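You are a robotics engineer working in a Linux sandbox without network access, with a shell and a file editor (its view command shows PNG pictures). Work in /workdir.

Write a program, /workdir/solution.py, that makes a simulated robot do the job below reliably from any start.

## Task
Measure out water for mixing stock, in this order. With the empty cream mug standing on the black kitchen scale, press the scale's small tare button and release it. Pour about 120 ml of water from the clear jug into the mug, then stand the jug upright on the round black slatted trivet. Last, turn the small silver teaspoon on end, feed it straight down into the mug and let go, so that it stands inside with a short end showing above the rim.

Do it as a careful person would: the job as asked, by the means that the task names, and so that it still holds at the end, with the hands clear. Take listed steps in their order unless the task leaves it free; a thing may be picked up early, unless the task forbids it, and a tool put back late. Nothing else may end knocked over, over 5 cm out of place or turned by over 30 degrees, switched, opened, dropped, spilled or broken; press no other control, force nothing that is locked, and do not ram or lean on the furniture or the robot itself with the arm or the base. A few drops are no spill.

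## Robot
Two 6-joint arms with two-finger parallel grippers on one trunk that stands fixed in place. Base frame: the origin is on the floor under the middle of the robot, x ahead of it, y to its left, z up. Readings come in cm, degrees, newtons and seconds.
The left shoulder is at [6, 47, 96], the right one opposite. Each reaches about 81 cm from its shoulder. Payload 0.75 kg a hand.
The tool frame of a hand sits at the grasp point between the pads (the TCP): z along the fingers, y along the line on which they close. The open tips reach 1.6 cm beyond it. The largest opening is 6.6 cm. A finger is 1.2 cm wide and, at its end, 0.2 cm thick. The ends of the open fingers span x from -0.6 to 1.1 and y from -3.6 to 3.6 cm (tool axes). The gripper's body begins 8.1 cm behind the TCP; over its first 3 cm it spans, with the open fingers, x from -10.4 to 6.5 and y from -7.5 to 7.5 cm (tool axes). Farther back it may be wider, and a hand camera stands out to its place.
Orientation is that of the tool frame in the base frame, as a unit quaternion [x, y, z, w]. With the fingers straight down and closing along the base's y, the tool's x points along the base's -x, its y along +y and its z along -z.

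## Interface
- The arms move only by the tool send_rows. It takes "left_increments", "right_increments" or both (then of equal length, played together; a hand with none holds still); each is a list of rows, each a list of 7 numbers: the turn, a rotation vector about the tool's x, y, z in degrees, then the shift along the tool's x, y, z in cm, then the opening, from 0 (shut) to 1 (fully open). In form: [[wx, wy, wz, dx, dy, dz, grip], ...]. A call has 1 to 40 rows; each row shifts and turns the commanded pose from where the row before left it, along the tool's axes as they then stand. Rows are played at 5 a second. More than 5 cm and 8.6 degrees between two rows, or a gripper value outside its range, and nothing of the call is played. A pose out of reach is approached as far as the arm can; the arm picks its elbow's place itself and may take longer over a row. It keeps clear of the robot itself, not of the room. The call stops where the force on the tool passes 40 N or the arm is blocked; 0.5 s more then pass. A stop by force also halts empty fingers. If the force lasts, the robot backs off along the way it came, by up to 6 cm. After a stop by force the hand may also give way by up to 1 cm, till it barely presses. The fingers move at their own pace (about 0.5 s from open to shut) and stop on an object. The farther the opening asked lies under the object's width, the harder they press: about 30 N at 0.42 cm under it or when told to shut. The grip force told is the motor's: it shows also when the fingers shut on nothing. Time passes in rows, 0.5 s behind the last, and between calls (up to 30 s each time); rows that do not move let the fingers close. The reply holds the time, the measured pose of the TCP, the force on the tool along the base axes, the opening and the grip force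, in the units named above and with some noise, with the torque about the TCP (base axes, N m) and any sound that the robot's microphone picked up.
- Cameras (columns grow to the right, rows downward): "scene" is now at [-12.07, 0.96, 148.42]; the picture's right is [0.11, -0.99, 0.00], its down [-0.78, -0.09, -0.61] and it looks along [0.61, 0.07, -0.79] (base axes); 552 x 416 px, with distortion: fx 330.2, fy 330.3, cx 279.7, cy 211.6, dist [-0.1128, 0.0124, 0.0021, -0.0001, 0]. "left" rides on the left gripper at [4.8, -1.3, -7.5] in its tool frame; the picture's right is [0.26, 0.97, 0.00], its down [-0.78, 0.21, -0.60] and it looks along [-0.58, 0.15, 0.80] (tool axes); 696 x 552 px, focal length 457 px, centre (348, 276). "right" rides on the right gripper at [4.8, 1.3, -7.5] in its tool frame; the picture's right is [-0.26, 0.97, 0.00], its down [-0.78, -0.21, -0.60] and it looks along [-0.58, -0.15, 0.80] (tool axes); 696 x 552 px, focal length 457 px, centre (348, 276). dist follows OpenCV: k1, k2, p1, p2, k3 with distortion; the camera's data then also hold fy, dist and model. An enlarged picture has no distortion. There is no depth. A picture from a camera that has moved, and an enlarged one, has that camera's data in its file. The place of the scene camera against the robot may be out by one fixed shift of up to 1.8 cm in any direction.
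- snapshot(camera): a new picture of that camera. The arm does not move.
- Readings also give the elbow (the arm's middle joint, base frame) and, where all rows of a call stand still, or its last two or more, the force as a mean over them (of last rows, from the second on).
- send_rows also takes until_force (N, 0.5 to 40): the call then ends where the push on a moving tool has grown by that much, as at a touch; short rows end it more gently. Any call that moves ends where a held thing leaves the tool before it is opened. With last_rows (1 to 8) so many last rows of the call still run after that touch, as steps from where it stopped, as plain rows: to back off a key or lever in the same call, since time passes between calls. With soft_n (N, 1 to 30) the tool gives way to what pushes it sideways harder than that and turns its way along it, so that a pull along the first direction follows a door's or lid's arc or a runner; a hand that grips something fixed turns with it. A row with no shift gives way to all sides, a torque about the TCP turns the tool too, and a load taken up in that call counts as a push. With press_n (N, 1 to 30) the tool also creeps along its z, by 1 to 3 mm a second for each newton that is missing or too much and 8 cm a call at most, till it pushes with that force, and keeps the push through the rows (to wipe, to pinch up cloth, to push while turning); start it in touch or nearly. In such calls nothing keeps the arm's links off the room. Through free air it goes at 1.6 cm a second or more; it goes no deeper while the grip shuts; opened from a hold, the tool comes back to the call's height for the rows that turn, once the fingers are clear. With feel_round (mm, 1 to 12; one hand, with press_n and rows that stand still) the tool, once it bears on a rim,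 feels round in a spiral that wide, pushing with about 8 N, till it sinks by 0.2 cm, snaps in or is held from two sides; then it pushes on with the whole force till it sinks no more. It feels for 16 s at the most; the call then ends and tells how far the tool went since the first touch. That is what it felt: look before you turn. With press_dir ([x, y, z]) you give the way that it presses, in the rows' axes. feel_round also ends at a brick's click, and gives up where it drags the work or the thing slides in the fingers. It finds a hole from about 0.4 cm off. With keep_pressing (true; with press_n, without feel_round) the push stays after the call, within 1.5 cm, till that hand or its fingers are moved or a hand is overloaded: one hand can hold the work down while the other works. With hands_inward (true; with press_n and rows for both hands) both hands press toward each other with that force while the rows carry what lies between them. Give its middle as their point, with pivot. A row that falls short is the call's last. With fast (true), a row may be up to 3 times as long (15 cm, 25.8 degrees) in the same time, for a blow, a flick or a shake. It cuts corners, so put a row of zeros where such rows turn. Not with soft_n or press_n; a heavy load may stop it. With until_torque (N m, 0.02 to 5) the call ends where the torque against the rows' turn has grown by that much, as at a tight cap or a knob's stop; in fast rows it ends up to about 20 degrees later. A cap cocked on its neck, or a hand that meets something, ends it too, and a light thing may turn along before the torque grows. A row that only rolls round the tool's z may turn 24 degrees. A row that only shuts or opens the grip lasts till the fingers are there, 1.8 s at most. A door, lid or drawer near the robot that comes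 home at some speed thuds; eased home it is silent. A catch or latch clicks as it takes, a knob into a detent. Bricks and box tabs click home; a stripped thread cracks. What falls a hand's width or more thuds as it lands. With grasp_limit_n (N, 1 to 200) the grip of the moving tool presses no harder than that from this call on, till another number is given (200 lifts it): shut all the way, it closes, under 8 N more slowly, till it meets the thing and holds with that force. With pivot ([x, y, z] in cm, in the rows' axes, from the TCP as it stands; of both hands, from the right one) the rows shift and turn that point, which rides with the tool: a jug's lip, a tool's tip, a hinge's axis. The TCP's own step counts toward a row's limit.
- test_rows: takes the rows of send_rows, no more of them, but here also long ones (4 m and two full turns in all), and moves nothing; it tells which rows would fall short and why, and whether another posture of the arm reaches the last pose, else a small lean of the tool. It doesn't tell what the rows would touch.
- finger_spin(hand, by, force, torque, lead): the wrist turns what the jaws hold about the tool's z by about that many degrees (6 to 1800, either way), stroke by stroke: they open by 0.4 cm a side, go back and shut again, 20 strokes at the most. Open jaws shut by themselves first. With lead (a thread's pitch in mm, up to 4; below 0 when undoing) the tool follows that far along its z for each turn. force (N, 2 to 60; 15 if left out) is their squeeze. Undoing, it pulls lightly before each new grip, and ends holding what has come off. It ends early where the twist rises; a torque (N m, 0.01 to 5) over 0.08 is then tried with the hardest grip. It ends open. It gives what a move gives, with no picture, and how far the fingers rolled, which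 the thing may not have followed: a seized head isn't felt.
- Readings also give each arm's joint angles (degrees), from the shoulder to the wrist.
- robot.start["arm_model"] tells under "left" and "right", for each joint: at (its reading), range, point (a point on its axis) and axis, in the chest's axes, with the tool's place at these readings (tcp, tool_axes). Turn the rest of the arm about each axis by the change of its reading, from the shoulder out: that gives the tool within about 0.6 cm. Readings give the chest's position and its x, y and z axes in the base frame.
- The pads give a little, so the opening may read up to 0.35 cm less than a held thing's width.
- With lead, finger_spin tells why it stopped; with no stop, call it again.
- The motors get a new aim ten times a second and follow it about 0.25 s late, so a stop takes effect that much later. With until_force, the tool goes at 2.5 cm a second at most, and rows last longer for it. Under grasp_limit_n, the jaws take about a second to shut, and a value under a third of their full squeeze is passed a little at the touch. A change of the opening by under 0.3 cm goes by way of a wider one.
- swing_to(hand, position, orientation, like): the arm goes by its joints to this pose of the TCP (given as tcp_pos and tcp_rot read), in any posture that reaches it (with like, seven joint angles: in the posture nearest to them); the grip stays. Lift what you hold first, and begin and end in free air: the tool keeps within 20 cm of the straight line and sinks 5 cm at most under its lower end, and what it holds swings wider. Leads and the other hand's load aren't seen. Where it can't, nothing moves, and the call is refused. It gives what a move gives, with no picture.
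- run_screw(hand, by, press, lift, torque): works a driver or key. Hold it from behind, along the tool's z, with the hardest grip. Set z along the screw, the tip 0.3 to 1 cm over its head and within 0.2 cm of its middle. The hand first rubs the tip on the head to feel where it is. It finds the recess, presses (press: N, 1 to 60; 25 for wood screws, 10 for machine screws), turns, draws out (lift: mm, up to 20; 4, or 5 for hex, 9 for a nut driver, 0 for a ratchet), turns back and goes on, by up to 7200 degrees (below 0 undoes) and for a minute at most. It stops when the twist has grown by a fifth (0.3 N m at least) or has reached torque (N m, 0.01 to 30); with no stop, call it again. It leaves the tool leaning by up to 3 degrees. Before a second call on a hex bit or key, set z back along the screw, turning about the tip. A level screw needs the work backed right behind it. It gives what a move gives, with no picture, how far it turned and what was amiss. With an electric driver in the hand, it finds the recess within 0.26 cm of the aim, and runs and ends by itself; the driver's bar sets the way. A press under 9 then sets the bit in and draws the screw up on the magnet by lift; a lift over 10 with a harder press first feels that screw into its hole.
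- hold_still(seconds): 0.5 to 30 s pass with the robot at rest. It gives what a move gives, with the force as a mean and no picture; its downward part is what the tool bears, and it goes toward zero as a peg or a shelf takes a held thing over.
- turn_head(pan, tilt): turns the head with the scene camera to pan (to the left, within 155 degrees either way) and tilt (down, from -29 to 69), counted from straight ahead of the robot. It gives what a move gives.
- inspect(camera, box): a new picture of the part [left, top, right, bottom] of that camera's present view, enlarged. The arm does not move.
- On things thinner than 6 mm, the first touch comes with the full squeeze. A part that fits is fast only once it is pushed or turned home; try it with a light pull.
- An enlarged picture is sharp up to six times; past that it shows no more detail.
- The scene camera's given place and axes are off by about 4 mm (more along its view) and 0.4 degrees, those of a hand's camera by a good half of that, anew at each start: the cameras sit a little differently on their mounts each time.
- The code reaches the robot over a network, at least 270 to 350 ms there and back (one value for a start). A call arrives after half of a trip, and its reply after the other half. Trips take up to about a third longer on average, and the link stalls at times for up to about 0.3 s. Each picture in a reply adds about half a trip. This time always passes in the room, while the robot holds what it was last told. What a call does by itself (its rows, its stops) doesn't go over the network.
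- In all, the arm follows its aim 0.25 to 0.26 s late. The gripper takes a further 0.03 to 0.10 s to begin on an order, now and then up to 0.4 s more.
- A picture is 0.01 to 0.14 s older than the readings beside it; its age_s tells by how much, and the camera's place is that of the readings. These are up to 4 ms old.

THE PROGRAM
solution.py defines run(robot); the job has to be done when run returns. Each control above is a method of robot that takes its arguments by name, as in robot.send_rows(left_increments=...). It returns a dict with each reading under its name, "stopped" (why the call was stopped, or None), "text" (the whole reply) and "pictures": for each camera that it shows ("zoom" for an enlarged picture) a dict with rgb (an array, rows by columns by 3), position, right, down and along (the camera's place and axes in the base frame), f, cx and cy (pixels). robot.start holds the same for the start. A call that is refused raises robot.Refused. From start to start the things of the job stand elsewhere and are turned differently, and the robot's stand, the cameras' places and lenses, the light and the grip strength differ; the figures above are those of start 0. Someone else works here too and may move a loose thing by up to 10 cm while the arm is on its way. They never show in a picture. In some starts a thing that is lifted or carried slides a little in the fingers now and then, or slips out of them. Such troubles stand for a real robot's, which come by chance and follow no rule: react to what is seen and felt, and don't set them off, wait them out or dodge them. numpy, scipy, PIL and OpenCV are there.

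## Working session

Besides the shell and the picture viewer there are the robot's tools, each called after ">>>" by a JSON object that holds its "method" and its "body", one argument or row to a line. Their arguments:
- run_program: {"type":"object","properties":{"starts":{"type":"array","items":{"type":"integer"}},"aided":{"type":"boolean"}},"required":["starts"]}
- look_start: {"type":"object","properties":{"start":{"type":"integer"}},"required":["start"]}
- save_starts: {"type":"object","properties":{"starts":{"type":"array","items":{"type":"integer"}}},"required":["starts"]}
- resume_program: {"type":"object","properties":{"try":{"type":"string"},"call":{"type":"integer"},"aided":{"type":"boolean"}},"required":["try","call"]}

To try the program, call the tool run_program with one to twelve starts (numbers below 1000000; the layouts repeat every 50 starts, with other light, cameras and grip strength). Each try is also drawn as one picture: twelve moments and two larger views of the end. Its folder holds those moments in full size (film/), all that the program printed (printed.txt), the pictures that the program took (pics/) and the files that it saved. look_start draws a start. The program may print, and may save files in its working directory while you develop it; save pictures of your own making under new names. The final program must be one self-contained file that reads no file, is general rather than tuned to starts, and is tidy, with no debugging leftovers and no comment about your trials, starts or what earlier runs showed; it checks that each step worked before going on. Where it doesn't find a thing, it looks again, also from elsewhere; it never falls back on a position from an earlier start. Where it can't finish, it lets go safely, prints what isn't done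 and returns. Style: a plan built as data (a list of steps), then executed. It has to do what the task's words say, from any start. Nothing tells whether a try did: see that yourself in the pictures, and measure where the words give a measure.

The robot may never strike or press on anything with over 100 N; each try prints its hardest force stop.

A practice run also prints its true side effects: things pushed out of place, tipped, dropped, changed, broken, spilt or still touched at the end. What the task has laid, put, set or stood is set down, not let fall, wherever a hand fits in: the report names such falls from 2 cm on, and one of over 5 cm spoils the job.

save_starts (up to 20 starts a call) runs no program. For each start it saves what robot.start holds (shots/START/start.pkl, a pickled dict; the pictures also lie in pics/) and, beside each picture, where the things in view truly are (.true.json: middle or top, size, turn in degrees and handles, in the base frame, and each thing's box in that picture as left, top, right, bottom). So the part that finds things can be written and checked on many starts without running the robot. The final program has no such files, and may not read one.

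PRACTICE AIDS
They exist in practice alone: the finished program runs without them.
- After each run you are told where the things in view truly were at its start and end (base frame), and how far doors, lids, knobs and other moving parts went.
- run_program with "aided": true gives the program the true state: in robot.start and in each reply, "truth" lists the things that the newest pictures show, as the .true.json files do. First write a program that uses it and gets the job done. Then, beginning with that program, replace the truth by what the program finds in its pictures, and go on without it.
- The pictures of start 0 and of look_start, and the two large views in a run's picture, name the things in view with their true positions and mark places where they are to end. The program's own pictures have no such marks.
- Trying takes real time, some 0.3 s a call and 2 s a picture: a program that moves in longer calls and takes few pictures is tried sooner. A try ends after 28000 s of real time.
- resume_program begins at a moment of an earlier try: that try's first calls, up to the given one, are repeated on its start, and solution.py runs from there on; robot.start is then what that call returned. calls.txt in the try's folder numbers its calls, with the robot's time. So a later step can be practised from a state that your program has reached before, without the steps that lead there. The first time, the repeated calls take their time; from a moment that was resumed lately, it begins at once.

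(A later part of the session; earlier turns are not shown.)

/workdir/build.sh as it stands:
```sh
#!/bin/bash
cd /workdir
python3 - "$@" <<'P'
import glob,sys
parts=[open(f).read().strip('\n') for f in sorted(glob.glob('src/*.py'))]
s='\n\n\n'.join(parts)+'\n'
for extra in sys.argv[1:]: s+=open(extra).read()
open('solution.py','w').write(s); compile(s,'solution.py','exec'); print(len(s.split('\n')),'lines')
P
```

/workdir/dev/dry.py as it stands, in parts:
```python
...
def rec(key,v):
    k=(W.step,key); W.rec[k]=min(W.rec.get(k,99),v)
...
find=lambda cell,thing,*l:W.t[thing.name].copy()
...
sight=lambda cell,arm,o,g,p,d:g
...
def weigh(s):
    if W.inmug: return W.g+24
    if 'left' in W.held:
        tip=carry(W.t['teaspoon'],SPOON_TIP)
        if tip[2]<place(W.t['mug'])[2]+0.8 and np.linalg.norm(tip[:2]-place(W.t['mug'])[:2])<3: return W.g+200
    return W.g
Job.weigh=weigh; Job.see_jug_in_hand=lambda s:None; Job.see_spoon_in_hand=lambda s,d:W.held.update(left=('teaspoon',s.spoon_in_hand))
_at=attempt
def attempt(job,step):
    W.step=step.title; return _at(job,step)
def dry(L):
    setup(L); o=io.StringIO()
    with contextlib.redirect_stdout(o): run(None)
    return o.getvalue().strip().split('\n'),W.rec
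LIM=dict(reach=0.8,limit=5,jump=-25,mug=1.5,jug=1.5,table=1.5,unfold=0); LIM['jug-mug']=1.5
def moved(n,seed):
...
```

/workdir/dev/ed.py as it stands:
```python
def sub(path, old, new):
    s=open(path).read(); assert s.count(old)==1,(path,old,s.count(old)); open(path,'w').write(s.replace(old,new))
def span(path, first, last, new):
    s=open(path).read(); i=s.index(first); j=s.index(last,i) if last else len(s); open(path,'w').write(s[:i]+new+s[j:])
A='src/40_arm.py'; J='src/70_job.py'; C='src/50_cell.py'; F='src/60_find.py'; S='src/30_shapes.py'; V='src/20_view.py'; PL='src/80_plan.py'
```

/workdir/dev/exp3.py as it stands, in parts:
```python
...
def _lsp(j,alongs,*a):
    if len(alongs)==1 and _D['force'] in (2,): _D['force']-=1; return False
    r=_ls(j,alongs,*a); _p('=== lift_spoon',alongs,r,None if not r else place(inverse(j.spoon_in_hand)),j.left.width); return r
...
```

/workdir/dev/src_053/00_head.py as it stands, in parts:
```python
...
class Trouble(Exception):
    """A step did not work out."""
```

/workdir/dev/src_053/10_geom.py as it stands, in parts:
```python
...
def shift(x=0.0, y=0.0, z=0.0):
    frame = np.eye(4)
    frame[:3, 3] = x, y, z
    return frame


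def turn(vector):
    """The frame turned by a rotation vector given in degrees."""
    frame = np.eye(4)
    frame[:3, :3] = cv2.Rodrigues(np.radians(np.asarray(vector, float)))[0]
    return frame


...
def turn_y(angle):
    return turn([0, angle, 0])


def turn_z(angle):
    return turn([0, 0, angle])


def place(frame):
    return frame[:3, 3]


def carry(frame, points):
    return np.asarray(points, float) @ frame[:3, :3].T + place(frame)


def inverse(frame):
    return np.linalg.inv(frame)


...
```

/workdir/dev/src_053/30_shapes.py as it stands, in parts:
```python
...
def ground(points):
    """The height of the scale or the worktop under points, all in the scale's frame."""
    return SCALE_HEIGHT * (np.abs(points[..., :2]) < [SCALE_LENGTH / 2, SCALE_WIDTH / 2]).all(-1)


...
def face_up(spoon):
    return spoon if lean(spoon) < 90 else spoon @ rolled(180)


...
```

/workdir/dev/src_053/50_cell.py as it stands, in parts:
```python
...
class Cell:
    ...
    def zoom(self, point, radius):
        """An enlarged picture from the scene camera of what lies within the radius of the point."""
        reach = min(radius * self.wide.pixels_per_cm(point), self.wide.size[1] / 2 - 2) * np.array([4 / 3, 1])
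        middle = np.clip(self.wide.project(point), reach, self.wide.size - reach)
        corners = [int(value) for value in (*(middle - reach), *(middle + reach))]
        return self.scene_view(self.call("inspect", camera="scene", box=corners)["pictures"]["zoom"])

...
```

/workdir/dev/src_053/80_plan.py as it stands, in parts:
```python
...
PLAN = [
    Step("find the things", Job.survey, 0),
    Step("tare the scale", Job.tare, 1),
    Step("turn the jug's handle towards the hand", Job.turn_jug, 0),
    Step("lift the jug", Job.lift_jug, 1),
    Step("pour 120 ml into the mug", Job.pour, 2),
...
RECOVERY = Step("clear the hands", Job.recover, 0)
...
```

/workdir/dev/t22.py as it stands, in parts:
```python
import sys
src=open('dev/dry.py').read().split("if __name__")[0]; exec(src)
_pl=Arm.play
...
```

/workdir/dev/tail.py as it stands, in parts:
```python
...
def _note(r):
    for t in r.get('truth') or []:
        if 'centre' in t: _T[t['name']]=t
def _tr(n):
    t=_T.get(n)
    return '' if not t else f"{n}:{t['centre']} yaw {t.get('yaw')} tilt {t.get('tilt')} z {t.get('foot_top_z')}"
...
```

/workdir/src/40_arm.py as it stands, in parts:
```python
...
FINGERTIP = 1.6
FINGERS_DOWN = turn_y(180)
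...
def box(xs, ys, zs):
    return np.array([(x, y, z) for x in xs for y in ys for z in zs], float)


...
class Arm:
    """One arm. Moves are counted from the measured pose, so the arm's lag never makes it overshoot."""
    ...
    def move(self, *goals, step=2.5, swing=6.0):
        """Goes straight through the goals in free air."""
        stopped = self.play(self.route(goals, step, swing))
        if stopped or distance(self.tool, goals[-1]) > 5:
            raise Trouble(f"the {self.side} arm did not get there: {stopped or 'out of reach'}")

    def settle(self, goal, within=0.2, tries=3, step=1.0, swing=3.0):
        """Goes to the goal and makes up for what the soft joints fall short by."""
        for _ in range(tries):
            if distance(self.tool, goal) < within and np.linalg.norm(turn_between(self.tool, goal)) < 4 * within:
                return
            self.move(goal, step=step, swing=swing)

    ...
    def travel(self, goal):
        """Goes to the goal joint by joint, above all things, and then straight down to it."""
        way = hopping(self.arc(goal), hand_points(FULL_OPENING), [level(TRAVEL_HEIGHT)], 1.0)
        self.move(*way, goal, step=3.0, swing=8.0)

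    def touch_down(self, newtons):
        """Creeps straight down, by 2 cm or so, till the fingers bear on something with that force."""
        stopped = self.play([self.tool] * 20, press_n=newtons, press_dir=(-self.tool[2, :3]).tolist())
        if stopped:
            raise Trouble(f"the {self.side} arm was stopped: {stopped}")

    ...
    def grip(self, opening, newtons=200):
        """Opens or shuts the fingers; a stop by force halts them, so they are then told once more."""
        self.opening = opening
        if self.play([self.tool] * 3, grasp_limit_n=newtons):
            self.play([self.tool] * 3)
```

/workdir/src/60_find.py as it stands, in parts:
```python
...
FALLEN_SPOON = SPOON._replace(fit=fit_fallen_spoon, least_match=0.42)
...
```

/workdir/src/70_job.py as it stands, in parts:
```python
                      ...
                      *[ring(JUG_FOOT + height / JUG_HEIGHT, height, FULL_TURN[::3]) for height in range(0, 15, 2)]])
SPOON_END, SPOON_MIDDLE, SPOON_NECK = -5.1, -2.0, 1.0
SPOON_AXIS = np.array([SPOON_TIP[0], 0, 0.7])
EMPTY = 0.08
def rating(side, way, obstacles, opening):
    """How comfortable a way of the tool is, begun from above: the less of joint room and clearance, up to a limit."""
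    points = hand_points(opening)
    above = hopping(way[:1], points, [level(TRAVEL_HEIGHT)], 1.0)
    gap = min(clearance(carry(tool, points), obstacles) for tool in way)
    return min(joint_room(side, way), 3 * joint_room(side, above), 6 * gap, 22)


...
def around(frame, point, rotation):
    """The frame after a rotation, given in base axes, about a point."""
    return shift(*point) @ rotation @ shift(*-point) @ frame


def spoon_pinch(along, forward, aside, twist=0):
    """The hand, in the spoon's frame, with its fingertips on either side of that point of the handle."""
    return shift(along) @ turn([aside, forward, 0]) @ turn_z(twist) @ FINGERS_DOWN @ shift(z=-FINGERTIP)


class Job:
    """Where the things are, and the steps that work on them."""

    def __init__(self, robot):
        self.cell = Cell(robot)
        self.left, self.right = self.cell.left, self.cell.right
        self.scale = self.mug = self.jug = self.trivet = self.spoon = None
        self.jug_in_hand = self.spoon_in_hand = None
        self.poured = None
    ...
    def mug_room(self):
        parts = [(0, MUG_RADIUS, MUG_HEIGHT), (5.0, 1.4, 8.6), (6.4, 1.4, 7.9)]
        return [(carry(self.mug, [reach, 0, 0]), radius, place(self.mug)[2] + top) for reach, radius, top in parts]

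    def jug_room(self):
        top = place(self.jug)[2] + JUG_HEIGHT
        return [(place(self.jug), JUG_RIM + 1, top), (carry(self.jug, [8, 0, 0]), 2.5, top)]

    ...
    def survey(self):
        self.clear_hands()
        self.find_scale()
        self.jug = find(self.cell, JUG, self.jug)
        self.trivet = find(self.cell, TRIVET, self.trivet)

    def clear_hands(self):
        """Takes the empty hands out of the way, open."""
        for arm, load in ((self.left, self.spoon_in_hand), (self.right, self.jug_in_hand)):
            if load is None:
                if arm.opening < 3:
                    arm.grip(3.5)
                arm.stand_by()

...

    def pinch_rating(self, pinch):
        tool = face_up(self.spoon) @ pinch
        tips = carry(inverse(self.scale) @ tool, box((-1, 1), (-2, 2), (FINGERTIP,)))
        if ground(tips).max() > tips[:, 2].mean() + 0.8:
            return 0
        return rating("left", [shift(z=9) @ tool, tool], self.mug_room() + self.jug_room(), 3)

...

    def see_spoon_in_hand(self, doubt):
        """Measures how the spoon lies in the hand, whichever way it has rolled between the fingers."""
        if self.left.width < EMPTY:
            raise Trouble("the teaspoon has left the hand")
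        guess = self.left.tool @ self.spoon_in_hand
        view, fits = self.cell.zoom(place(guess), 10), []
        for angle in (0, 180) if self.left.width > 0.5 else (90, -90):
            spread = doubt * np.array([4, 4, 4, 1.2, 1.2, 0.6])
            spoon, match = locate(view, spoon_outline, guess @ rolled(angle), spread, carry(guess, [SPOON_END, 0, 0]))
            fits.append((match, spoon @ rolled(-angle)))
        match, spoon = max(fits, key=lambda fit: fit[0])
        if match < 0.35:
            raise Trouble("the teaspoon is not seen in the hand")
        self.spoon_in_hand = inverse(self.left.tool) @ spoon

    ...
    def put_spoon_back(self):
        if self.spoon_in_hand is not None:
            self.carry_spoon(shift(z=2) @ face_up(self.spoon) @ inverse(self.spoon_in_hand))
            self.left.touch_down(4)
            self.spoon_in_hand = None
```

```bash
cd /workdir && python3 - <<'E'
exec(open('dev/ed.py').read())
sub(J,"SPOON_END, SPOON_MIDDLE, SPOON_NECK = -5.1, -2.0, 1.0","SPOON_END, SPOON_MIDDLE, SPOON_NECK = -4.6, -2.0, 1.0")
span(J,"def spoon_pinch(","class Job",'''def spoon_pinch(along, forward, aside, flip):
    """The hand, in the spoon's frame, with its fingertips on either side of that point of the handle."""
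    return shift(along) @ turn([aside, forward, 0]) @ turn_z(flip) @ FINGERS_DOWN @ shift(z=-FINGERTIP)


def spoon_lookout(along, forward, aside, flip):
    """The hand where its camera sees the spoon. A flipped hand looks away from the bowl, so it stands nearer it."""
    return spoon_pinch(SPOON_NECK + 1 if flip else along, forward, aside, flip)


''')
span(J,"    def pinch_rating(self","    def see_spoon_in_hand",'''    def pinch_rating(self, choice):
        tool, lookout = face_up(self.spoon) @ spoon_pinch(*choice), face_up(self.spoon) @ spoon_lookout(*choice)
        tips = carry(inverse(self.scale) @ tool, box((-1, 1), (-2, 2), (FINGERTIP,)))
        if ground(tips).max() > tips[:, 2].mean() + 0.8:
            return 0
        way = [shift(z=9) @ lookout, shift(z=3) @ lookout, tool]
        return rating("left", way, self.mug_room() + self.jug_room(), 3)

    def lift_spoon(self, alongs, forwards=(0,), asides=(0,)):
        """Takes the spoon at one of these points of its handle, with the hand at one of these leans, if it can."""
        def comfort(choice):
            room = self.pinch_rating(choice)
            return room > 3, min(room, 14) - np.abs(choice) @ [0, 0.4, 0.6, 0.04]

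        choice = max(product(alongs, forwards, asides, (0, 180)), key=comfort)
        if not comfort(choice)[0]:
            return False
        arm, spoon, point = self.left, self.spoon, (choice[0], 0, 0)
        pinch, lookout = spoon_pinch(*choice), spoon_lookout(*choice)
        arm.opening = 4.5
        arm.travel(shift(z=8) @ face_up(spoon) @ lookout)
        for height, doubt in ((8, 0.8), (3, 0.4)):
            arm.settle(shift(z=height) @ face_up(spoon) @ lookout)
            spoon = sight(self.cell, arm, spoon_outline, spoon, point, doubt)
        for tilt in (0, 9):  # the tilt raises a fingertip that has caught on the worktop's front edge
            tool = around(face_up(spoon) @ pinch, carry(face_up(spoon), point), turn_y(tilt))
            if self.shut_on_worktop(tool):
                break
        arm.move(shift(z=5) @ arm.tool, step=0.7)
        if not EMPTY < arm.width < 1.2:
            raise Trouble("the fingers missed the teaspoon")
        self.spoon_in_hand = inverse(tool) @ face_up(spoon)
        return True

    def shut_on_worktop(self, tool):
        """Sets the fingertips down and shuts them; tells whether they came together."""
        arm = self.left
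        arm.opening = 2.8
        arm.settle(shift(z=1.2) @ tool)
        arm.touch_down(4)
        arm.move(shift(z=0.15) @ arm.tool)  # fingertips that still press on the worktop drag the hand as they shut
        arm.grip(0)
        if arm.width > 1.2:
            arm.grip(2.8)
        return arm.width <= 1.2

    def pick_spoon(self):
        """Takes the spoon by its end. Where that is hard to get at, it is first laid on the open worktop."""
        anyhow = partial(self.lift_spoon, [SPOON_NECK, SPOON_MIDDLE, SPOON_END], (0, 20, -20), (0, 12, -12, 25, -25))
        if self.spoon_let_go or (self.spoon_in_hand is None and self.lift_spoon([SPOON_END])):
            return
        if self.spoon_in_hand is None and not anyhow():
            raise Trouble("the hand cannot get at the teaspoon")
        self.spoon = self.scale @ shift(0, 24) @ turn_z(60)
        self.put_spoon_back()
        self.clear_hands()
        self.spoon = find(self.cell, FALLEN_SPOON, self.spoon)
        if not self.lift_spoon([SPOON_END]):
            raise Trouble("the hand cannot get at the teaspoon's end")

''')
s=open('dev/dry.py').read()
s=s.replace("_at=attempt\n","""_lsp=Job.lift_spoon
def lsp(j,alongs,*a):
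    r=_lsp(j,alongs,*a)
    if len(alongs)>1: rec('anyhow',-1)
    if r and j.spoon_in_hand[0,0]>0: rec('flip',-1)
    return r
Job.lift_spoon=lsp
_at=attempt
""").replace("unfold=0)","unfold=0,anyhow=0,flip=int(__import__('os').environ.get('FLIP',-5)))")
open('dev/dry.py','w').write(s)
E
FLIP=0 OMP_NUM_THREADS=1 python3 dev/dry.py 0 2;  OMP_NUM_THREADS=1 python3 dev/t22.py
```

```text
(0, 0)    {'stand the teas:mug': 1.0}
(1, 0)    {'stand the teas:mug': 1.0}
(2, 0)    {'pick up the te:flip': -1.0, 'stand the teas:mug': 1.1}
(3, 0)    {'stand the teas:mug': 1.0}
(4, 0)    {'stand the teas:mug': 1.0}
(5, 0)    {'pick up the te:flip': -1.0, 'stand the teas:mug': 1.1}
(6, 0)    {'stand the teas:mug': 1.0}
(7, 0)    {'stand the teas:mug': 1.0}
(8, 0)    {'stand the teas:mug': 1.0}
(9, 0)    {'stand the teas:mug': 1.0}
(10, 0)    {'stand the teas:mug': 1.0}
(11, 0)    {'stand the teas:mug': 1.0}
(12, 0)    {'pick up the te:flip': -1.0, 'stand the teas:mug': 1.1}
(13, 0)    {'stand the teas:mug': 1.0}
(14, 0)    {'pick up the te:flip': -1.0, 'stand the teas:mug': 1.1}
(15, 0)    {'stand the teas:mug': 1.0}
(16, 0)    {'stand the teas:mug': 1.0}
(17, 0)    {'stand the teas:mug': 1.0}
(18, 0)    {'stand the teas:mug': 1.0}
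(19, 0)    {'stand the teas:mug': 1.0}
(20, 0)    {'stand the teas:mug': 1.0}
(21, 0)    {'stand the teas:mug': 1.0}
(22, 0)    {'pick up the te:flip': -1.0, 'stand the teas:mug': 1.1}
(23, 0)    {'stand the teas:mug': 1.0}
(24, 0)    {'stand the teas:mug': 1.0}
(25, 0)    {'stand the teas:mug': 1.0}
(26, 0)    {'stand the teas:mug': 1.0}
(27, 0)    {'stand the teas:mug': 1.0}
(28, 0)    {'stand the teas:mug': 1.0}
(29, 0)    {'stand the teas:mug': 1.0}
(30, 0)    {'pick up the te:flip': -1.0, 'stand the teas:mug': 1.1}
(31, 0)    {'stand the teas:mug': 1.0}
(32, 0)    {'stand the teas:mug': 1.0}
(33, 0)    {'stand the teas:mug': 1.0}
(34, 0)    {'stand the teas:mug': 1.0}
(35, 0)    {'stand the teas:mug': 1.0}
(36, 0)    {'stand the teas:mug': 1.0}
(37, 0)    {'stand the teas:mug': 1.0}
(38, 0)    {'stand the teas:mug': 1.0}
(39, 0)    {'stand the teas:mug': 1.0}
(40, 0)    {'stand the teas:mug': 1.0}
(41, 0)    {'stand the teas:mug': 1.0}
(42, 0)    {'stand the teas:mug': 1.0}
(43, 0)    {'stand the teas:mug': 1.0}
(44, 0)    {'stand the teas:mug': 1.0}
(45, 0)    {'stand the teas:mug': 1.0}
(46, 0)    {'stand the teas:mug': 1.0}
(47, 0)    {'stand the teas:mug': 1.0}
(48, 0)    {'stand the teas:mug': 1.0}
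(49, 0)    {'stand the teas:mug': 1.0}
(0, 1) teaspoon to [31.5 32.5] yaw -81   {'stand the teas:mug': 1.0}
(1, 1) teaspoon to [29.1 22.3] yaw -47   {'stand the teas:mug': 1.0}
(2, 1) teaspoon to [42.6 34.2] yaw 167   {'pick up the te:flip': -1.0, 'stand the teas:mug': 1.1}
(3, 1) teaspoon to [30.5 28. ] yaw -80   {'stand the teas:mug': 1.0}
(4, 1) teaspoon to [35.8 20.4] yaw 63   {'stand the teas:mug': 1.0}
(5, 1) teaspoon to [38.4 25.9] yaw 131   {'stand the teas:mug': 1.0}
(6, 1) teaspoon to [41.5 26.9] yaw -14   {'stand the teas:mug': 1.0}
(7, 1) teaspoon to [36.4 24.2] yaw -129   {'stand the teas:mug': 1.0}
(8, 1) teaspoon to [32.7 28.2] yaw -15   {'stand the teas:mug': 1.0}
(9, 1) teaspoon to [33.6 40.6] yaw 23   {'stand the teas:mug': 1.0}
(10, 1) teaspoon to [30.9 34. ] yaw -165   {'stand the teas:mug': 1.0}
(11, 1) teaspoon to [34.1 28.9] yaw 96   {'stand the teas:mug': 1.0}
(12, 1) teaspoon to [45.5 26.3] yaw 136   {'stand the teas:mug': 1.0}
(13, 1) teaspoon to [41.  29.7] yaw 13   {'stand the teas:mug': 1.0}
(14, 1) teaspoon to [28.3 33.8] yaw 153   {'pick up the te:flip': -1.0, 'stand the teas:mug': 1.1}
(15, 1) teaspoon to [30.4 34.1] yaw -67   {'stand the teas:mug': 1.0}
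(16, 1) teaspoon to [38.9 37. ] yaw -20   {'stand the teas:mug': 1.0}
(17, 1) teaspoon to [40.8 35.5] yaw 101   {'stand the teas:mug': 1.0}
(18, 1) teaspoon to [41.1 25.3] yaw -141   {'stand the teas:mug': 1.0}
(19, 1) teaspoon to [39.8 36.9] yaw 110   {'stand the teas:mug': 1.0}
(20, 1) teaspoon to [31.1 40.1] yaw 33   {'stand the teas:mug': 1.0}
(21, 1) teaspoon to [36.8 22.8] yaw 113   {'stand the teas:mug': 1.0}
(22, 1) teaspoon to [38.8 26.2] yaw -180   {'stand the teas:mug': 1.0}
(23, 1) teaspoon to [35.6 29.8] yaw -160   {'stand the teas:mug': 1.0}
(24, 1) teaspoon to [36.9 27.4] yaw 87   {'stand the teas:mug': 1.0}
(25, 1) teaspoon to [41.9 16.3] yaw -27   {'stand the teas:mug': 1.0}
(26, 1) teaspoon to [52.4 34.9] yaw 78   {'stand the teas:mug': 1.0}
(27, 1) teaspoon to [36.9 46.2] yaw 141   {'stand the teas:mug': 1.0}
(28, 1) teaspoon to [30.6 26.4] yaw -161   {'stand the teas:mug': 1.0}
(29, 1) teaspoon to [24.4 24. ] yaw 126   {'pick up the te:flip': -1.0, 'stand the teas:mug': 1.1}
(30, 1) teaspoon to [42.  28.9] yaw 138   {'stand the teas:mug': 1.0}
(31, 1) teaspoon to [34.2 25.7] yaw -132   {'stand the teas:mug': 1.0}
(32, 1) teaspoon to [37.6 41.4] yaw 111   {'stand the teas:mug': 1.0}
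(33, 1) teaspoon to [28.6 26.4] yaw 48   {'stand the teas:mug': 1.0}
(34, 1) teaspoon to [35.  21.6] yaw -168   {'stand the teas:mug': 1.0}
(35, 1) teaspoon to [42.6 24.6] yaw 72   {'stand the teas:mug': 1.0}
(36, 1) teaspoon to [34.  24.3] yaw 96   {'stand the teas:mug': 1.0}
(37, 1) teaspoon to [41.7 25.2] yaw -45   {'stand the teas:mug': 1.0}
(38, 1) teaspoon to [40.3 33.3] yaw -153   {'stand the teas:mug': 1.0}
(39, 1) teaspoon to [26.7 41.8] yaw -139   {'stand the teas:mug': 1.0}
(40, 1) teaspoon to [48.1 36.7] yaw 71   {'stand the teas:mug': 1.0}
(41, 1) teaspoon to [34. 24.] yaw 59   {'stand the teas:mug': 1.0}
(42, 1) teaspoon to [35.8 27.3] yaw 13   {'stand the teas:mug': 1.0}
(43, 1) teaspoon to [35.9 29.5] yaw 166   {'stand the teas:mug': 1.0}
(44, 1) teaspoon to [34.7 35.8] yaw 111   {'stand the teas:mug': 1.0}
(45, 1) teaspoon to [23.9 45.6] yaw 123   {'stand the teas:mug': 1.0}
(46, 1) teaspoon to [37.2 37.3] yaw -61   {'stand the teas:mug': 1.0}
(47, 1) teaspoon to [37.1 36.9] yaw 26   {'stand the teas:mug': 1.0}
(48, 1) teaspoon to [27.  22.2] yaw -62   {'stand the teas:mug': 1.0}
(49, 1) teaspoon to [38.9 25. ] yaw 180   {'stand the teas:mug': 1.0}
100 runs 0 failed 100 tight
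```

View /tmp/p.png

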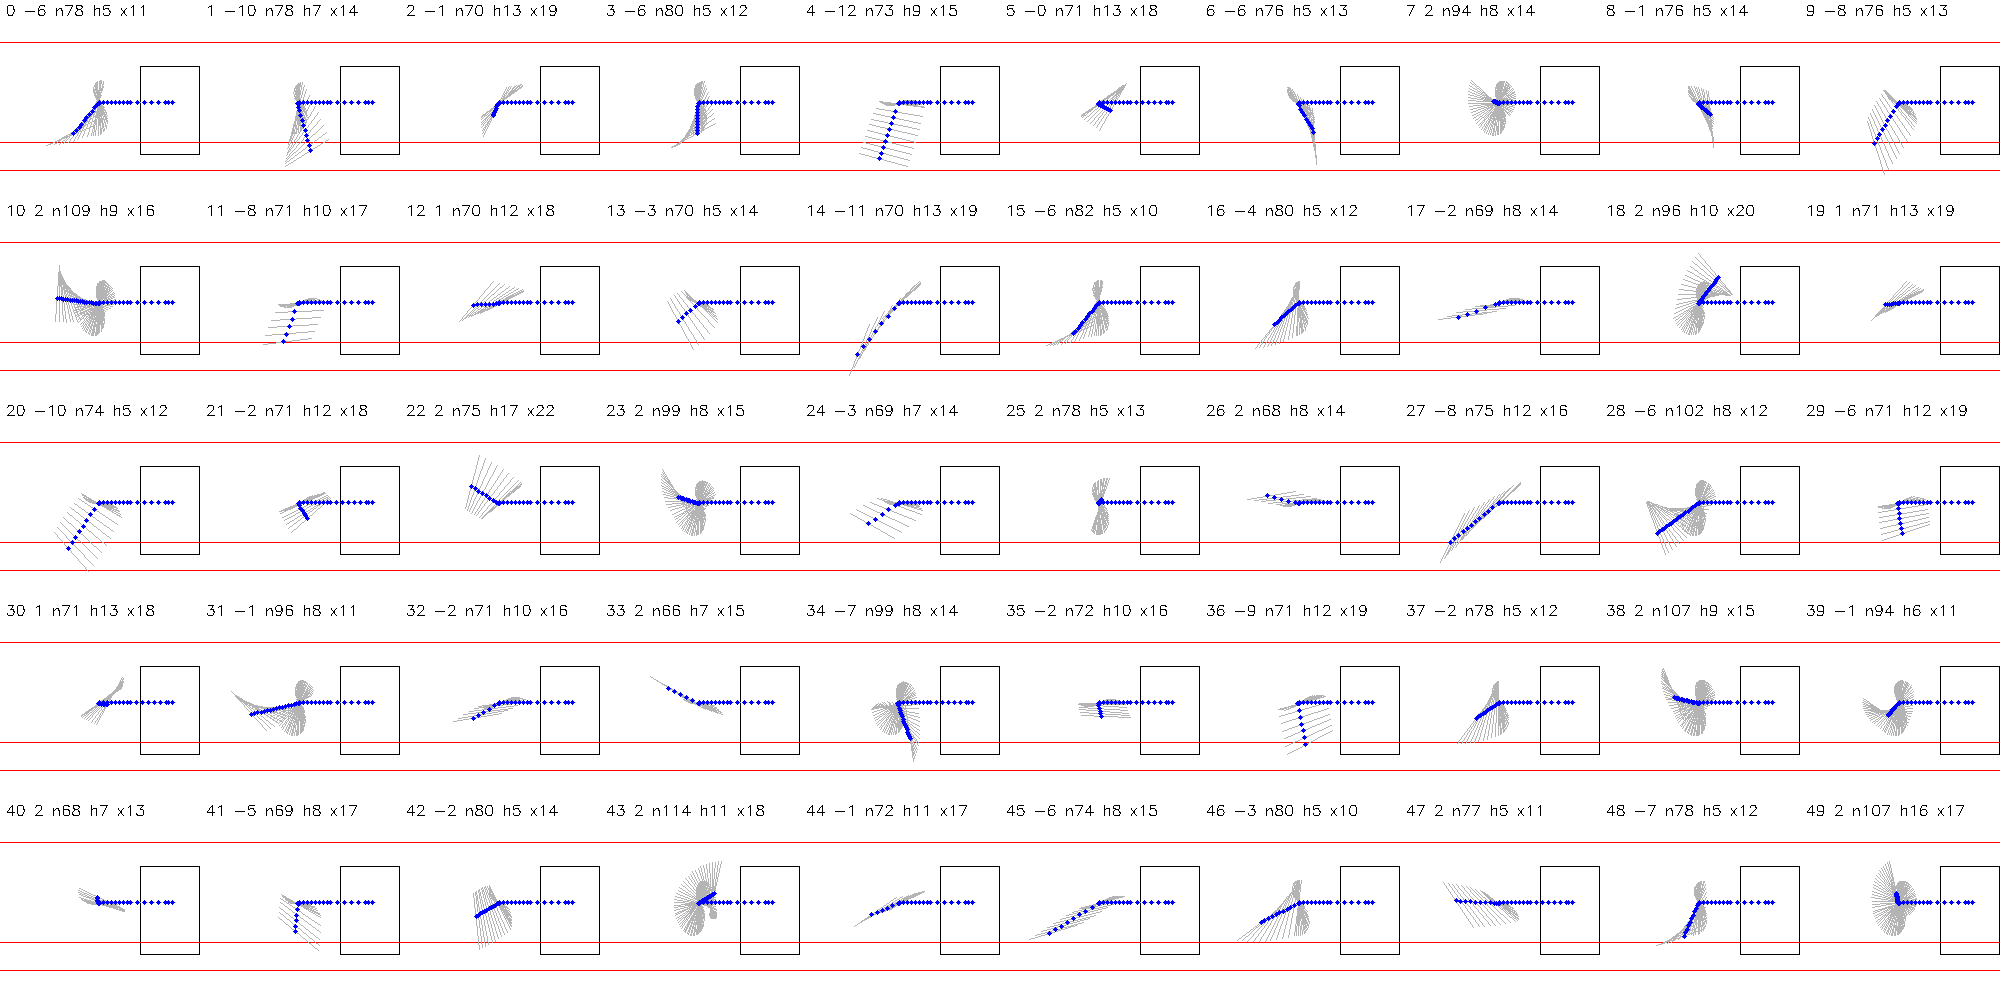

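```bash
cd /workdir && sed -i 's/LIM=dict(reach=0.8,limit=5,jump=-25,mug=1.5/LIM=dict(reach=0.8,limit=5,jump=-25,mug=0.9/' dev/dry.py && cat > dev/exp7.py <<'E'

_grip=Arm.grip
def _g(self,opening,newtons=200):
    if opening==3.0 and _state.get('job') and self.side=='left':
        j=_state['job']; v=j.cell.zoom(place(j.mug)+[0,2,9],9); cv2.imwrite('letgo.jpg',v.rgb[...,::-1])
        print('let go: tool',place(self.tool)-place(j.mug),'w',self.width,_tr('teaspoon'))
    _grip(self,opening,newtons)
    if opening==0: print('shut',self.width,place(self.tool),self.joints)
Arm.grip=_g
def run(robot):
    _note(robot.start); job=Job(robot); _state['job']=job; failures=Counter(); index=6
    try:
        job.survey(); job.poured=job.weigh()
        while index<len(PLAN):
            step=PLAN[index]
            if attempt(job,step): index+=1; continue
            failures[step]+=1; attempt(job,RECOVERY)
            if failures[step]==3: print('gave up'); break
            index-=step.back
    except Exception: print(_tb.format_exc()[-700:])
    _pk.dump(_fits,open('fits.pkl','wb'))
E
./build.sh dev/tail.py dev/exp7.py
```

```text
1477 lines
```

>>> {"method": "run_program", "body": {
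  "starts": [52,155,212,264,272,130,319,343,254,220,4,59],
  "aided": true
}}

```text
start 52: the program ran to its end; ended at 126 s after 82 calls; force stops 0; side effects: none; picture: runs/060_start52/film.png
truly, at the start (base frame, cm): kitchen scale tare button middle [30.4, 1.0, 86.9], slid to -0.0 (shut 0.0, open 0.2); water jug middle [34.2, -19.7, 92.2], turned -38.0 degrees; mug middle [40.8, 4.7, 91.5], turned -90.0 degrees; trivet middle [59.8, -19.2, 85.9], turned 44.0 degrees; teaspoon middle [38.6, 27.9, 85.7], turned 151.0 degrees; kitchen scale middle [39.0, 6.5, 85.9], turned -90.0 degrees; sponge middle [64.0, -60.0, 92.6]
truly, at the end (base frame, cm): kitchen scale tare button middle [30.4, 1.0, 86.9], slid to -0.0 (shut 0.0, open 0.2); water jug middle [34.2, -19.7, 92.2], turned -38.0 degrees; mug middle [40.8, 4.7, 91.5], turned -90.0 degrees; trivet middle [59.8, -19.2, 85.9], turned 44.0 degrees; teaspoon middle [40.8, 4.4, 93.8], turned 86.0 degrees; heat knob middle [53.0, 40.8, 88.2], turned to -0.0 degrees (shut 0.0, open -250.0); sponge middle [64.0, -60.0, 92.6]
truly, parts that move: kitchen scale tare button slides from 0 (shut) to 2 (open) mm: -0 at the start, -0 to -0 on the way, -0 at the end; heat knob turns from 0 (shut) to -250 (open) degrees: -0 at the start, -0 to -0 on the way, -0 at the end; packet drawer slides from 0 (shut) to 330 (open) mm: 0 at the start, 0 to 0 on the way, 0 at the end; utensil drawer slides from 0 (shut) to 330 (open) mm: 0 at the start, 0 to 0 on the way, 0 at the end
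Could not pick up the teaspoon: the hand's camera does not show the thing where it was.
shut 0.78 [43.1 34.6 86.7] [ -19.4   16.7  106.5    2.1   57.6 -173.5]
let go: tool [ 0.   1.3 12.6] w 0.78 teaspoon:[40.7, 7.2, 94.5] yaw -7.0 tilt 91 z [87.4, 101.5]

start 155: the program ran to its end; ended at 93 s after 59 calls; force stops 0; side effects: none; picture: runs/060_start155/film.png
truly, at the start (base frame, cm): kitchen scale tare button middle [35.4, 4.4, 86.9], slid to -0.0 (shut 0.0, open 0.2); water jug middle [38.4, -13.2, 92.2], turned -122.0 degrees; mug middle [45.8, 8.1, 91.5], turned -90.0 degrees; trivet middle [68.4, -20.1, 85.9], turned -88.0 degrees; teaspoon middle [44.8, 26.2, 85.7], turned 146.0 degrees; kitchen scale middle [44.0, 9.9, 85.9], turned -90.0 degrees
truly, at the end (base frame, cm): kitchen scale tare button middle [35.4, 4.4, 86.9], slid to -0.0 (shut 0.0, open 0.2); water jug middle [38.4, -13.2, 92.2], turned -122.0 degrees; mug middle [45.8, 8.1, 91.5], turned -90.0 degrees; trivet middle [68.4, -20.1, 85.9], turned -88.0 degrees; teaspoon middle [45.7, 7.5, 94.0], turned 93.0 degrees; heat knob middle [58.0, 40.8, 88.2], turned to -0.0 degrees (shut 0.0, open -250.0)
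truly, parts that move: kitchen scale tare button slides from 0 (shut) to 2 (open) mm: -0 at the start, -0 to -0 on the way, -0 at the end; heat knob turns from 0 (shut) to -250 (open) degrees: -0 at the start, -0 to -0 on the way, -0 at the end; packet drawer slides from 0 (shut) to 330 (open) mm: 0 at the start, 0 to 0 on the way, 0 at the end
shut 0.72 [48.5 23.5 86.7] [-29.   32.2  80.5  -0.1  67.7   4.5]
let go: tool [ 0.3  1.2 12.7] w 0.72 teaspoon:[45.6, 10.3, 94.5] yaw -104.0 tilt 92 z [87.5, 101.5]

start 212: the program ran to its end; ended at 95 s after 64 calls; force stops 0; side effects: none; picture: runs/060_start212/film.png
truly, at the start (base frame, cm): kitchen scale tare button middle [30.4, -6.3, 86.9], slid to -0.0 (shut 0.0, open 0.2); water jug middle [32.4, -26.4, 92.2], turned 103.0 degrees; mug middle [40.8, -2.6, 91.5], turned -90.0 degrees; trivet middle [54.3, -20.6, 85.9], turned -4.0 degrees; teaspoon middle [41.1, 25.8, 85.7], turned 136.0 degrees; heat knob middle [53.0, 40.8, 88.2], turned to -0.0 degrees (shut 0.0, open -250.0); kitchen scale middle [39.0, -0.8, 85.9], turned -90.0 degrees
truly, at the end (base frame, cm): kitchen scale tare button middle [30.4, -6.3, 86.9], slid to -0.0 (shut 0.0, open 0.2); water jug middle [32.4, -26.4, 92.2], turned 103.0 degrees; mug middle [40.8, -2.6, 91.5], turned -90.0 degrees; trivet middle [54.3, -20.6, 85.9], turned -4.0 degrees; teaspoon middle [41.7, -2.8, 93.8], turned 110.0 degrees; heat knob middle [53.0, 40.8, 88.2], turned to -0.0 degrees (shut 0.0, open -250.0)
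truly, parts that move: kitchen scale tare button slides from 0 (shut) to 2 (open) mm: -0 at the start, -0 to -0 on the way, -0 at the end; heat knob turns from 0 (shut) to -250 (open) degrees: -0 at the start, -0 to -0 on the way, -0 at the end; packet drawer slides from 0 (shut) to 330 (open) mm: 0 at the start, 0 to 0 on the way, 0 at the end
shut 0.8 [44.6 22.  86.6] [-32.7  26.3  90.8  -0.5  61.1  14.8]
let go: tool [ 0.9  1.2 12.7] w 0.82 teaspoon:[41.1, -0.2, 94.5] yaw -179.0 tilt 90 z [87.4, 101.5]

start 264: the program ran to its end; ended at 93 s after 62 calls; force stops 0; side effects: none; picture: runs/060_start264/film.png
truly, at the start (base frame, cm): kitchen scale tare button middle [30.4, 1.5, 86.9], slid to -0.0 (shut 0.0, open 0.2); water jug middle [38.2, -22.0, 92.2], turned 106.0 degrees; mug middle [40.8, 5.2, 91.5], turned -90.0 degrees; trivet middle [62.5, -0.4, 85.9], turned -101.0 degrees; teaspoon middle [29.0, 38.6, 85.7], turned 156.0 degrees; kitchen scale middle [39.0, 7.0, 85.9], turned -90.0 degrees; heat knob middle [53.0, 35.8, 88.2], turned to -0.0 degrees (shut 0.0, open -250.0); sponge middle [64.0, -65.0, 92.6]
truly, at the end (base frame, cm): kitchen scale tare button middle [30.4, 1.5, 86.9], slid to -0.0 (shut 0.0, open 0.2); water jug middle [38.2, -22.0, 92.2], turned 106.0 degrees; mug middle [40.8, 5.2, 91.5], turned -90.0 degrees; trivet middle [62.5, -0.4, 85.9], turned -101.0 degrees; teaspoon middle [40.8, 4.9, 93.9], turned 78.0 degrees; heat knob middle [53.0, 35.8, 88.2], turned to -0.0 degrees (shut 0.0, open -250.0); sponge middle [64.0, -65.0, 92.6]
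truly, parts that move: kitchen scale tare button slides from 0 (shut) to 2 (open) mm: -0 at the start, -0 to -0 on the way, -0 at the end; heat knob turns from 0 (shut) to -250 (open) degrees: -0 at the start, -0 to -0 on the way, -0 at the end; utensil drawer slides from 0 (shut) to 330 (open) mm: 0 at the start, 0 to 0 on the way, 0 at the end; packet drawer slides from 0 (shut) to 330 (open) mm: 0 at the start, 0 to 0 on the way, 0 at the end
shut 0.8 [33.5 36.6 86.7] [-20.3   0.4 129.7  -0.9  49.    2.1]
let go: tool [ 1.2  2.6 13. ] w 0.75 teaspoon:[41.3, 7.6, 94.5] yaw -33.0 tilt 90 z [87.5, 101.5]

start 272: the program ran to its end; ended at 146 s after 92 calls; force stops 0; side effects: none; picture: runs/060_start272/film.png
truly, at the start (base frame, cm): kitchen scale tare button middle [26.4, -3.5, 86.9], slid to -0.0 (shut 0.0, open 0.2); water jug middle [33.9, -19.1, 92.2], turned -148.0 degrees; mug middle [36.8, 0.2, 91.5], turned -90.0 degrees; trivet middle [56.4, -20.2, 85.9], turned -102.0 degrees; teaspoon middle [42.0, 29.8, 85.7], turned 163.0 degrees; kitchen scale middle [35.0, 2.0, 85.9], turned -90.0 degrees
truly, at the end (base frame, cm): kitchen scale tare button middle [26.4, -3.5, 86.9], slid to -0.0 (shut 0.0, open 0.2); water jug middle [33.9, -19.1, 92.2], turned -148.0 degrees; mug middle [36.8, 0.2, 91.5], turned -90.0 degrees; trivet middle [56.4, -20.2, 85.9], turned -102.0 degrees; teaspoon middle [36.2, -0.1, 93.9], turned 76.0 degrees; heat knob middle [53.0, 40.8, 88.2], turned to -0.0 degrees (shut 0.0, open -250.0)
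truly, parts that move: kitchen scale tare button slides from 0 (shut) to 2 (open) mm: -0 at the start, -0 to -0 on the way, -0 at the end; heat knob turns from 0 (shut) to -250 (open) degrees: -0 at the start, -0 to -0 on the way, -0 at the end; packet drawer slides from 0 (shut) to 330 (open) mm: 0 at the start, 0 to 0 on the way, 0 at the end; utensil drawer slides from 0 (shut) to 330 (open) mm: 0 at the start, 0 to 0 on the way, 0 at the end
Could not pick up the teaspoon: the hand's camera does not show the thing where it was.
shut 0.82 [41.3 28.2 86.7] [-28.5  17.9 104.5   1.   58.2 161.4]
let go: tool [ 0.6  2.1 12.4] w 0.82 teaspoon:[36.7, 2.6, 94.5] yaw -52.0 tilt 91 z [87.5, 101.5]

start 130: the program ran to its end; ended at 101 s after 63 calls; force stops 0; side effects: none; picture: runs/060_start130/film.png
truly, at the start (base frame, cm): kitchen scale tare button middle [35.4, 4.9, 86.9], slid to -0.0 (shut 0.0, open 0.2); water jug middle [41.7, -13.3, 92.2], turned 117.0 degrees; mug middle [45.8, 8.6, 91.5], turned -90.0 degrees; trivet middle [66.7, -19.0, 85.9], turned 148.0 degrees; teaspoon middle [46.3, 27.6, 85.7], turned 148.0 degrees; kitchen scale middle [44.0, 10.4, 85.9], turned -90.0 degrees
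truly, at the end (base frame, cm): kitchen scale tare button middle [35.4, 4.9, 86.9], slid to -0.0 (shut 0.0, open 0.2); water jug middle [41.7, -13.3, 92.2], turned 117.0 degrees; mug middle [45.8, 8.6, 91.5], turned -90.0 degrees; trivet middle [66.7, -19.0, 85.9], turned 148.0 degrees; teaspoon middle [45.5, 8.4, 93.8], turned 73.0 degrees; heat knob middle [58.0, 40.8, 88.2], turned to -0.0 degrees (shut 0.0, open -250.0)
truly, parts that move: kitchen scale tare button slides from 0 (shut) to 2 (open) mm: -0 at the start, -0 to -0 on the way, -0 at the end; heat knob turns from 0 (shut) to -250 (open) degrees: -0 at the start, -0 to -0 on the way, -0 at the end; packet drawer slides from 0 (shut) to 330 (open) mm: 0 at the start, 0 to 0 on the way, 0 at the end; utensil drawer slides from 0 (shut) to 330 (open) mm: 0 at the start, 0 to 0 on the way, 0 at the end
shut 0.78 [51.  25.7 86.6] [-25.6  34.   77.5   0.7  68.1   2.6]
let go: tool [-0.3  0.7 12.7] w 0.78 teaspoon:[46.0, 11.1, 94.5] yaw -3.0 tilt 90 z [87.4, 101.5]

start 319: the program ran to its end; ended at 99 s after 65 calls; force stops 0; side effects: none; picture: runs/060_start319/film.png
truly, at the start (base frame, cm): kitchen scale tare button middle [23.6, 1.5, 86.9], slid to -0.0 (shut 0.0, open 0.2); water jug middle [32.4, -19.3, 92.2], turned 87.0 degrees; mug middle [34.0, 5.2, 91.5], turned -90.0 degrees; trivet middle [56.2, -17.2, 85.9], turned 94.0 degrees; teaspoon middle [34.5, 30.2, 85.7], turned 134.0 degrees; kitchen scale middle [32.2, 7.0, 85.9], turned -90.0 degrees
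truly, at the end (base frame, cm): kitchen scale tare button middle [23.6, 1.5, 86.9], slid to -0.0 (shut 0.0, open 0.2); water jug middle [32.4, -19.3, 92.2], turned 87.0 degrees; mug middle [34.0, 5.2, 91.5], turned -90.0 degrees; trivet middle [56.2, -17.2, 85.9], turned 94.0 degrees; teaspoon middle [31.9, 5.8, 94.1], turned 50.0 degrees; heat knob middle [53.0, 45.8, 88.2], turned to -0.0 degrees (shut 0.0, open -250.0); sponge middle [64.0, -55.0, 92.6]
truly, parts that move: kitchen scale tare button slides from 0 (shut) to 2 (open) mm: -0 at the start, -0 to -0 on the way, -0 at the end; heat knob turns from 0 (shut) to -250 (open) degrees: -0 at the start, -0 to -0 on the way, -0 at the end; packet drawer slides from 0 (shut) to 330 (open) mm: 0 at the start, 0 to 0 on the way, 0 at the end
shut 0.18 [37.  26.8 86.8] [ -32.6   12.7  112.1   -0.9   55.2 -169.8]
let go: tool [ 2.6  3.1 13.5] w 0.18 teaspoon:[33.6, 7.3, 94.5] yaw 128.0 tilt 92 z [87.4, 101.5]

start 343: the program ran to its end; ended at 107 s after 64 calls; force stops 0; side effects: none; picture: runs/060_start343/film.png
truly, at the start (base frame, cm): kitchen scale tare button middle [30.4, 3.3, 86.9], slid to -0.0 (shut 0.0, open 0.2); water jug middle [36.5, -20.0, 92.2], turned -129.0 degrees; mug middle [40.8, 7.0, 91.5], turned -90.0 degrees; trivet middle [57.1, -18.9, 85.9], turned -2.0 degrees; teaspoon middle [44.3, 24.4, 85.7], turned 166.0 degrees; kitchen scale middle [39.0, 8.8, 85.9], turned -90.0 degrees; sponge middle [64.0, -60.0, 92.6]
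truly, at the end (base frame, cm): kitchen scale tare button middle [30.4, 3.3, 86.9], slid to -0.0 (shut 0.0, open 0.2); water jug middle [36.5, -20.0, 92.2], turned -129.0 degrees; mug middle [40.8, 7.0, 91.5], turned -90.0 degrees; trivet middle [57.1, -18.9, 85.9], turned -2.0 degrees; teaspoon middle [39.9, 6.7, 94.0], turned 88.0 degrees; heat knob middle [53.0, 40.8, 88.2], turned to -0.0 degrees (shut 0.0, open -250.0); sponge middle [64.0, -60.0, 92.6]
truly, parts that move: kitchen scale tare button slides from 0 (shut) to 2 (open) mm: -0 at the start, -0 to -0 on the way, -0 at the end; heat knob turns from 0 (shut) to -250 (open) degrees: -0 at the start, -0 to -0 on the way, -0 at the end; packet drawer slides from 0 (shut) to 330 (open) mm: 0 at the start, 0 to 0 on the way, 0 at the end; utensil drawer slides from 0 (shut) to 330 (open) mm: 0 at the start, 0 to 0 on the way, 0 at the end
shut 0.82 [48.6 23.4 86.5] [-29.5  33.5  78.5   1.4  70.  164.4]
let go: tool [-0.4  0.6 11.8] w 0.82 teaspoon:[40.0, 9.4, 94.5] yaw -92.0 tilt 91 z [87.5, 101.5]

start 254: the program ran to its end; ended at 109 s after 69 calls; force stops 0; side effects: none; picture: runs/060_start254/film.png
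truly, at the start (base frame, cm): kitchen scale tare button middle [35.4, -3.0, 86.9], slid to -0.0 (shut 0.0, open 0.2); water jug middle [40.9, -20.9, 92.2], turned 125.0 degrees; mug middle [45.8, 0.7, 91.5], turned -90.0 degrees; trivet middle [64.4, -24.9, 85.9], turned 173.0 degrees; teaspoon middle [31.5, 27.3, 85.7], turned 77.0 degrees; kitchen scale middle [44.0, 2.5, 85.9], turned -90.0 degrees
truly, at the end (base frame, cm): kitchen scale tare button middle [35.4, -3.0, 86.9], slid to -0.0 (shut 0.0, open 0.2); water jug middle [40.9, -20.9, 92.2], turned 125.0 degrees; mug middle [45.8, 0.7, 91.5], turned -90.0 degrees; trivet middle [64.4, -24.9, 85.9], turned 173.0 degrees; teaspoon middle [46.4, 0.5, 93.8], turned 124.0 degrees; heat knob middle [58.0, 35.8, 88.2], turned to -0.0 degrees (shut 0.0, open -250.0)
truly, parts that move: kitchen scale tare button slides from 0 (shut) to 2 (open) mm: -0 at the start, -0 to -0 on the way, -0 at the end; heat knob turns from 0 (shut) to -250 (open) degrees: -0 at the start, -0 to -0 on the way, -0 at the end; packet drawer slides from 0 (shut) to 330 (open) mm: 0 at the start, 0 to 0 on the way, 0 at the end
shut 0.79 [30.5 22.6 86.5] [ -45.8    9.1  118.3    2.2   52.4 -122.3]
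let go: tool [-2.2  0.1 10.7] w 0.79 teaspoon:[45.2, 3.1, 94.5] yaw -161.0 tilt 91 z [87.4, 101.5]

start 220: the program ran to its end; ended at 89 s after 59 calls; force stops 0; side effects: none; picture: runs/060_start220/film.png
truly, at the start (base frame, cm): kitchen scale tare button middle [30.4, 10.0, 86.9], slid to -0.0 (shut 0.0, open 0.2); water jug middle [38.1, -14.1, 92.2], turned -74.0 degrees; mug middle [40.8, 13.7, 91.5], turned -90.0 degrees; trivet middle [59.3, -13.0, 85.9], turned 178.0 degrees; teaspoon middle [28.5, 43.6, 85.7], turned 45.0 degrees; kitchen scale middle [39.0, 15.5, 85.9], turned -90.0 degrees; sponge middle [64.0, -55.0, 92.6]
truly, at the end (base frame, cm): kitchen scale tare button middle [30.4, 10.0, 86.9], slid to -0.0 (shut 0.0, open 0.2); water jug middle [38.1, -14.1, 92.2], turned -74.0 degrees; mug middle [40.8, 13.7, 91.5], turned -90.0 degrees; trivet middle [59.3, -13.0, 85.9], turned 178.0 degrees; teaspoon middle [39.8, 13.4, 93.9], turned 74.0 degrees; heat knob middle [53.0, 45.8, 88.2], turned to -0.0 degrees (shut 0.0, open -250.0); sponge middle [64.0, -55.0, 92.6]; kitchen scale middle [39.0, 15.5, 85.9], turned -90.0 degrees
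truly, parts that move: kitchen scale tare button slides from 0 (shut) to 2 (open) mm: -0 at the start, -0 to -0 on the way, -0 at the end; heat knob turns from 0 (shut) to -250 (open) degrees: -0 at the start, -0 to -0 on the way, -0 at the end; packet drawer slides from 0 (shut) to 330 (open) mm: 0 at the start, 0 to 0 on the way, 0 at the end; utensil drawer slides from 0 (shut) to 330 (open) mm: 0 at the start, 0 to 0 on the way, 0 at the end
shut 0.82 [25.3 40.1 86.7] [-18.4 -15.3 146.8  -1.7  47.9 -63.2]
let go: tool [ 0.7  2.3 12.8] w 0.8 teaspoon:[40.5, 16.1, 94.5] yaw -73.0 tilt 92 z [87.5, 101.5]

start 4: the program ran to its end; ended at 102 s after 67 calls; force stops 0; side effects: none; picture: runs/060_start4/film.png
truly, at the start (base frame, cm): kitchen scale tare button middle [35.4, -3.0, 86.9], slid to -0.0 (shut 0.0, open 0.2); water jug middle [40.9, -20.9, 92.2], turned 125.0 degrees; mug middle [45.8, 0.7, 91.5], turned -90.0 degrees; trivet middle [64.4, -24.9, 85.9], turned 173.0 degrees; teaspoon middle [31.5, 27.3, 85.7], turned 77.0 degrees; kitchen scale middle [44.0, 2.5, 85.9], turned -90.0 degrees
truly, at the end (base frame, cm): kitchen scale tare button middle [35.4, -3.0, 86.9], slid to -0.0 (shut 0.0, open 0.2); water jug middle [40.9, -20.9, 92.2], turned 125.0 degrees; mug middle [45.8, 0.7, 91.5], turned -90.0 degrees; trivet middle [64.4, -24.9, 85.9], turned 173.0 degrees; teaspoon middle [46.1, 0.4, 93.9], turned 112.0 degrees; heat knob middle [58.0, 35.8, 88.2], turned to -0.0 degrees (shut 0.0, open -250.0)
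truly, parts that move: kitchen scale tare button slides from 0 (shut) to 2 (open) mm: -0 at the start, -0 to -0 on the way, -0 at the end; heat knob turns from 0 (shut) to -250 (open) degrees: -0 at the start, -0 to -0 on the way, -0 at the end; packet drawer slides from 0 (shut) to 330 (open) mm: 0 at the start, 0 to 0 on the way, 0 at the end
shut 0.79 [30.6 22.4 86.5] [ -46.6    9.5  117.5    3.2   52.9 -123.7]
let go: tool [-1.5  0.6 11. ] w 0.79 teaspoon:[45.2, 3.0, 94.5] yaw -165.0 tilt 90 z [87.5, 101.5]

start 59: the program ran to its end; ended at 98 s after 65 calls; force stops 0; side effects: none; picture: runs/060_start59/film.png
truly, at the start (base frame, cm): kitchen scale tare button middle [30.4, 2.5, 86.9], slid to -0.0 (shut 0.0, open 0.2); water jug middle [35.1, -22.6, 92.2], turned -87.0 degrees; mug middle [40.8, 6.2, 91.5], turned -90.0 degrees; trivet middle [54.4, -15.7, 85.9], turned 173.0 degrees; teaspoon middle [29.5, 34.9, 85.7], turned 21.0 degrees; kitchen scale middle [39.0, 8.0, 85.9], turned -90.0 degrees; heat knob middle [53.0, 40.8, 88.2], turned to -0.0 degrees (shut 0.0, open -250.0)
truly, at the end (base frame, cm): kitchen scale tare button middle [30.4, 2.5, 86.9], slid to -0.0 (shut 0.0, open 0.2); water jug middle [35.1, -22.6, 92.2], turned -87.0 degrees; mug middle [40.8, 6.2, 91.5], turned -90.0 degrees; trivet middle [54.4, -15.7, 85.9], turned 173.0 degrees; teaspoon middle [40.5, 5.8, 93.9], turned 103.0 degrees; heat knob middle [53.0, 40.8, 88.2], turned to -0.0 degrees (shut 0.0, open -250.0)
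truly, parts that move: kitchen scale tare button slides from 0 (shut) to 2 (open) mm: -0 at the start, -0 to -0 on the way, -0 at the end; heat knob turns from 0 (shut) to -250 (open) degrees: -0 at the start, -0 to -0 on the way, -0 at the end; packet drawer slides from 0 (shut) to 330 (open) mm: 0 at the start, 0 to 0 on the way, 0 at the end
shut 0.84 [25.4 33.4 86.6] [-36.8  -9.4 141.2   2.8  47.1 -59.3]
let go: tool [-1.8  1.1 11.2] w 0.82 teaspoon:[40.0, 8.6, 94.5] yaw -156.0 tilt 91 z [87.4, 101.5]
```

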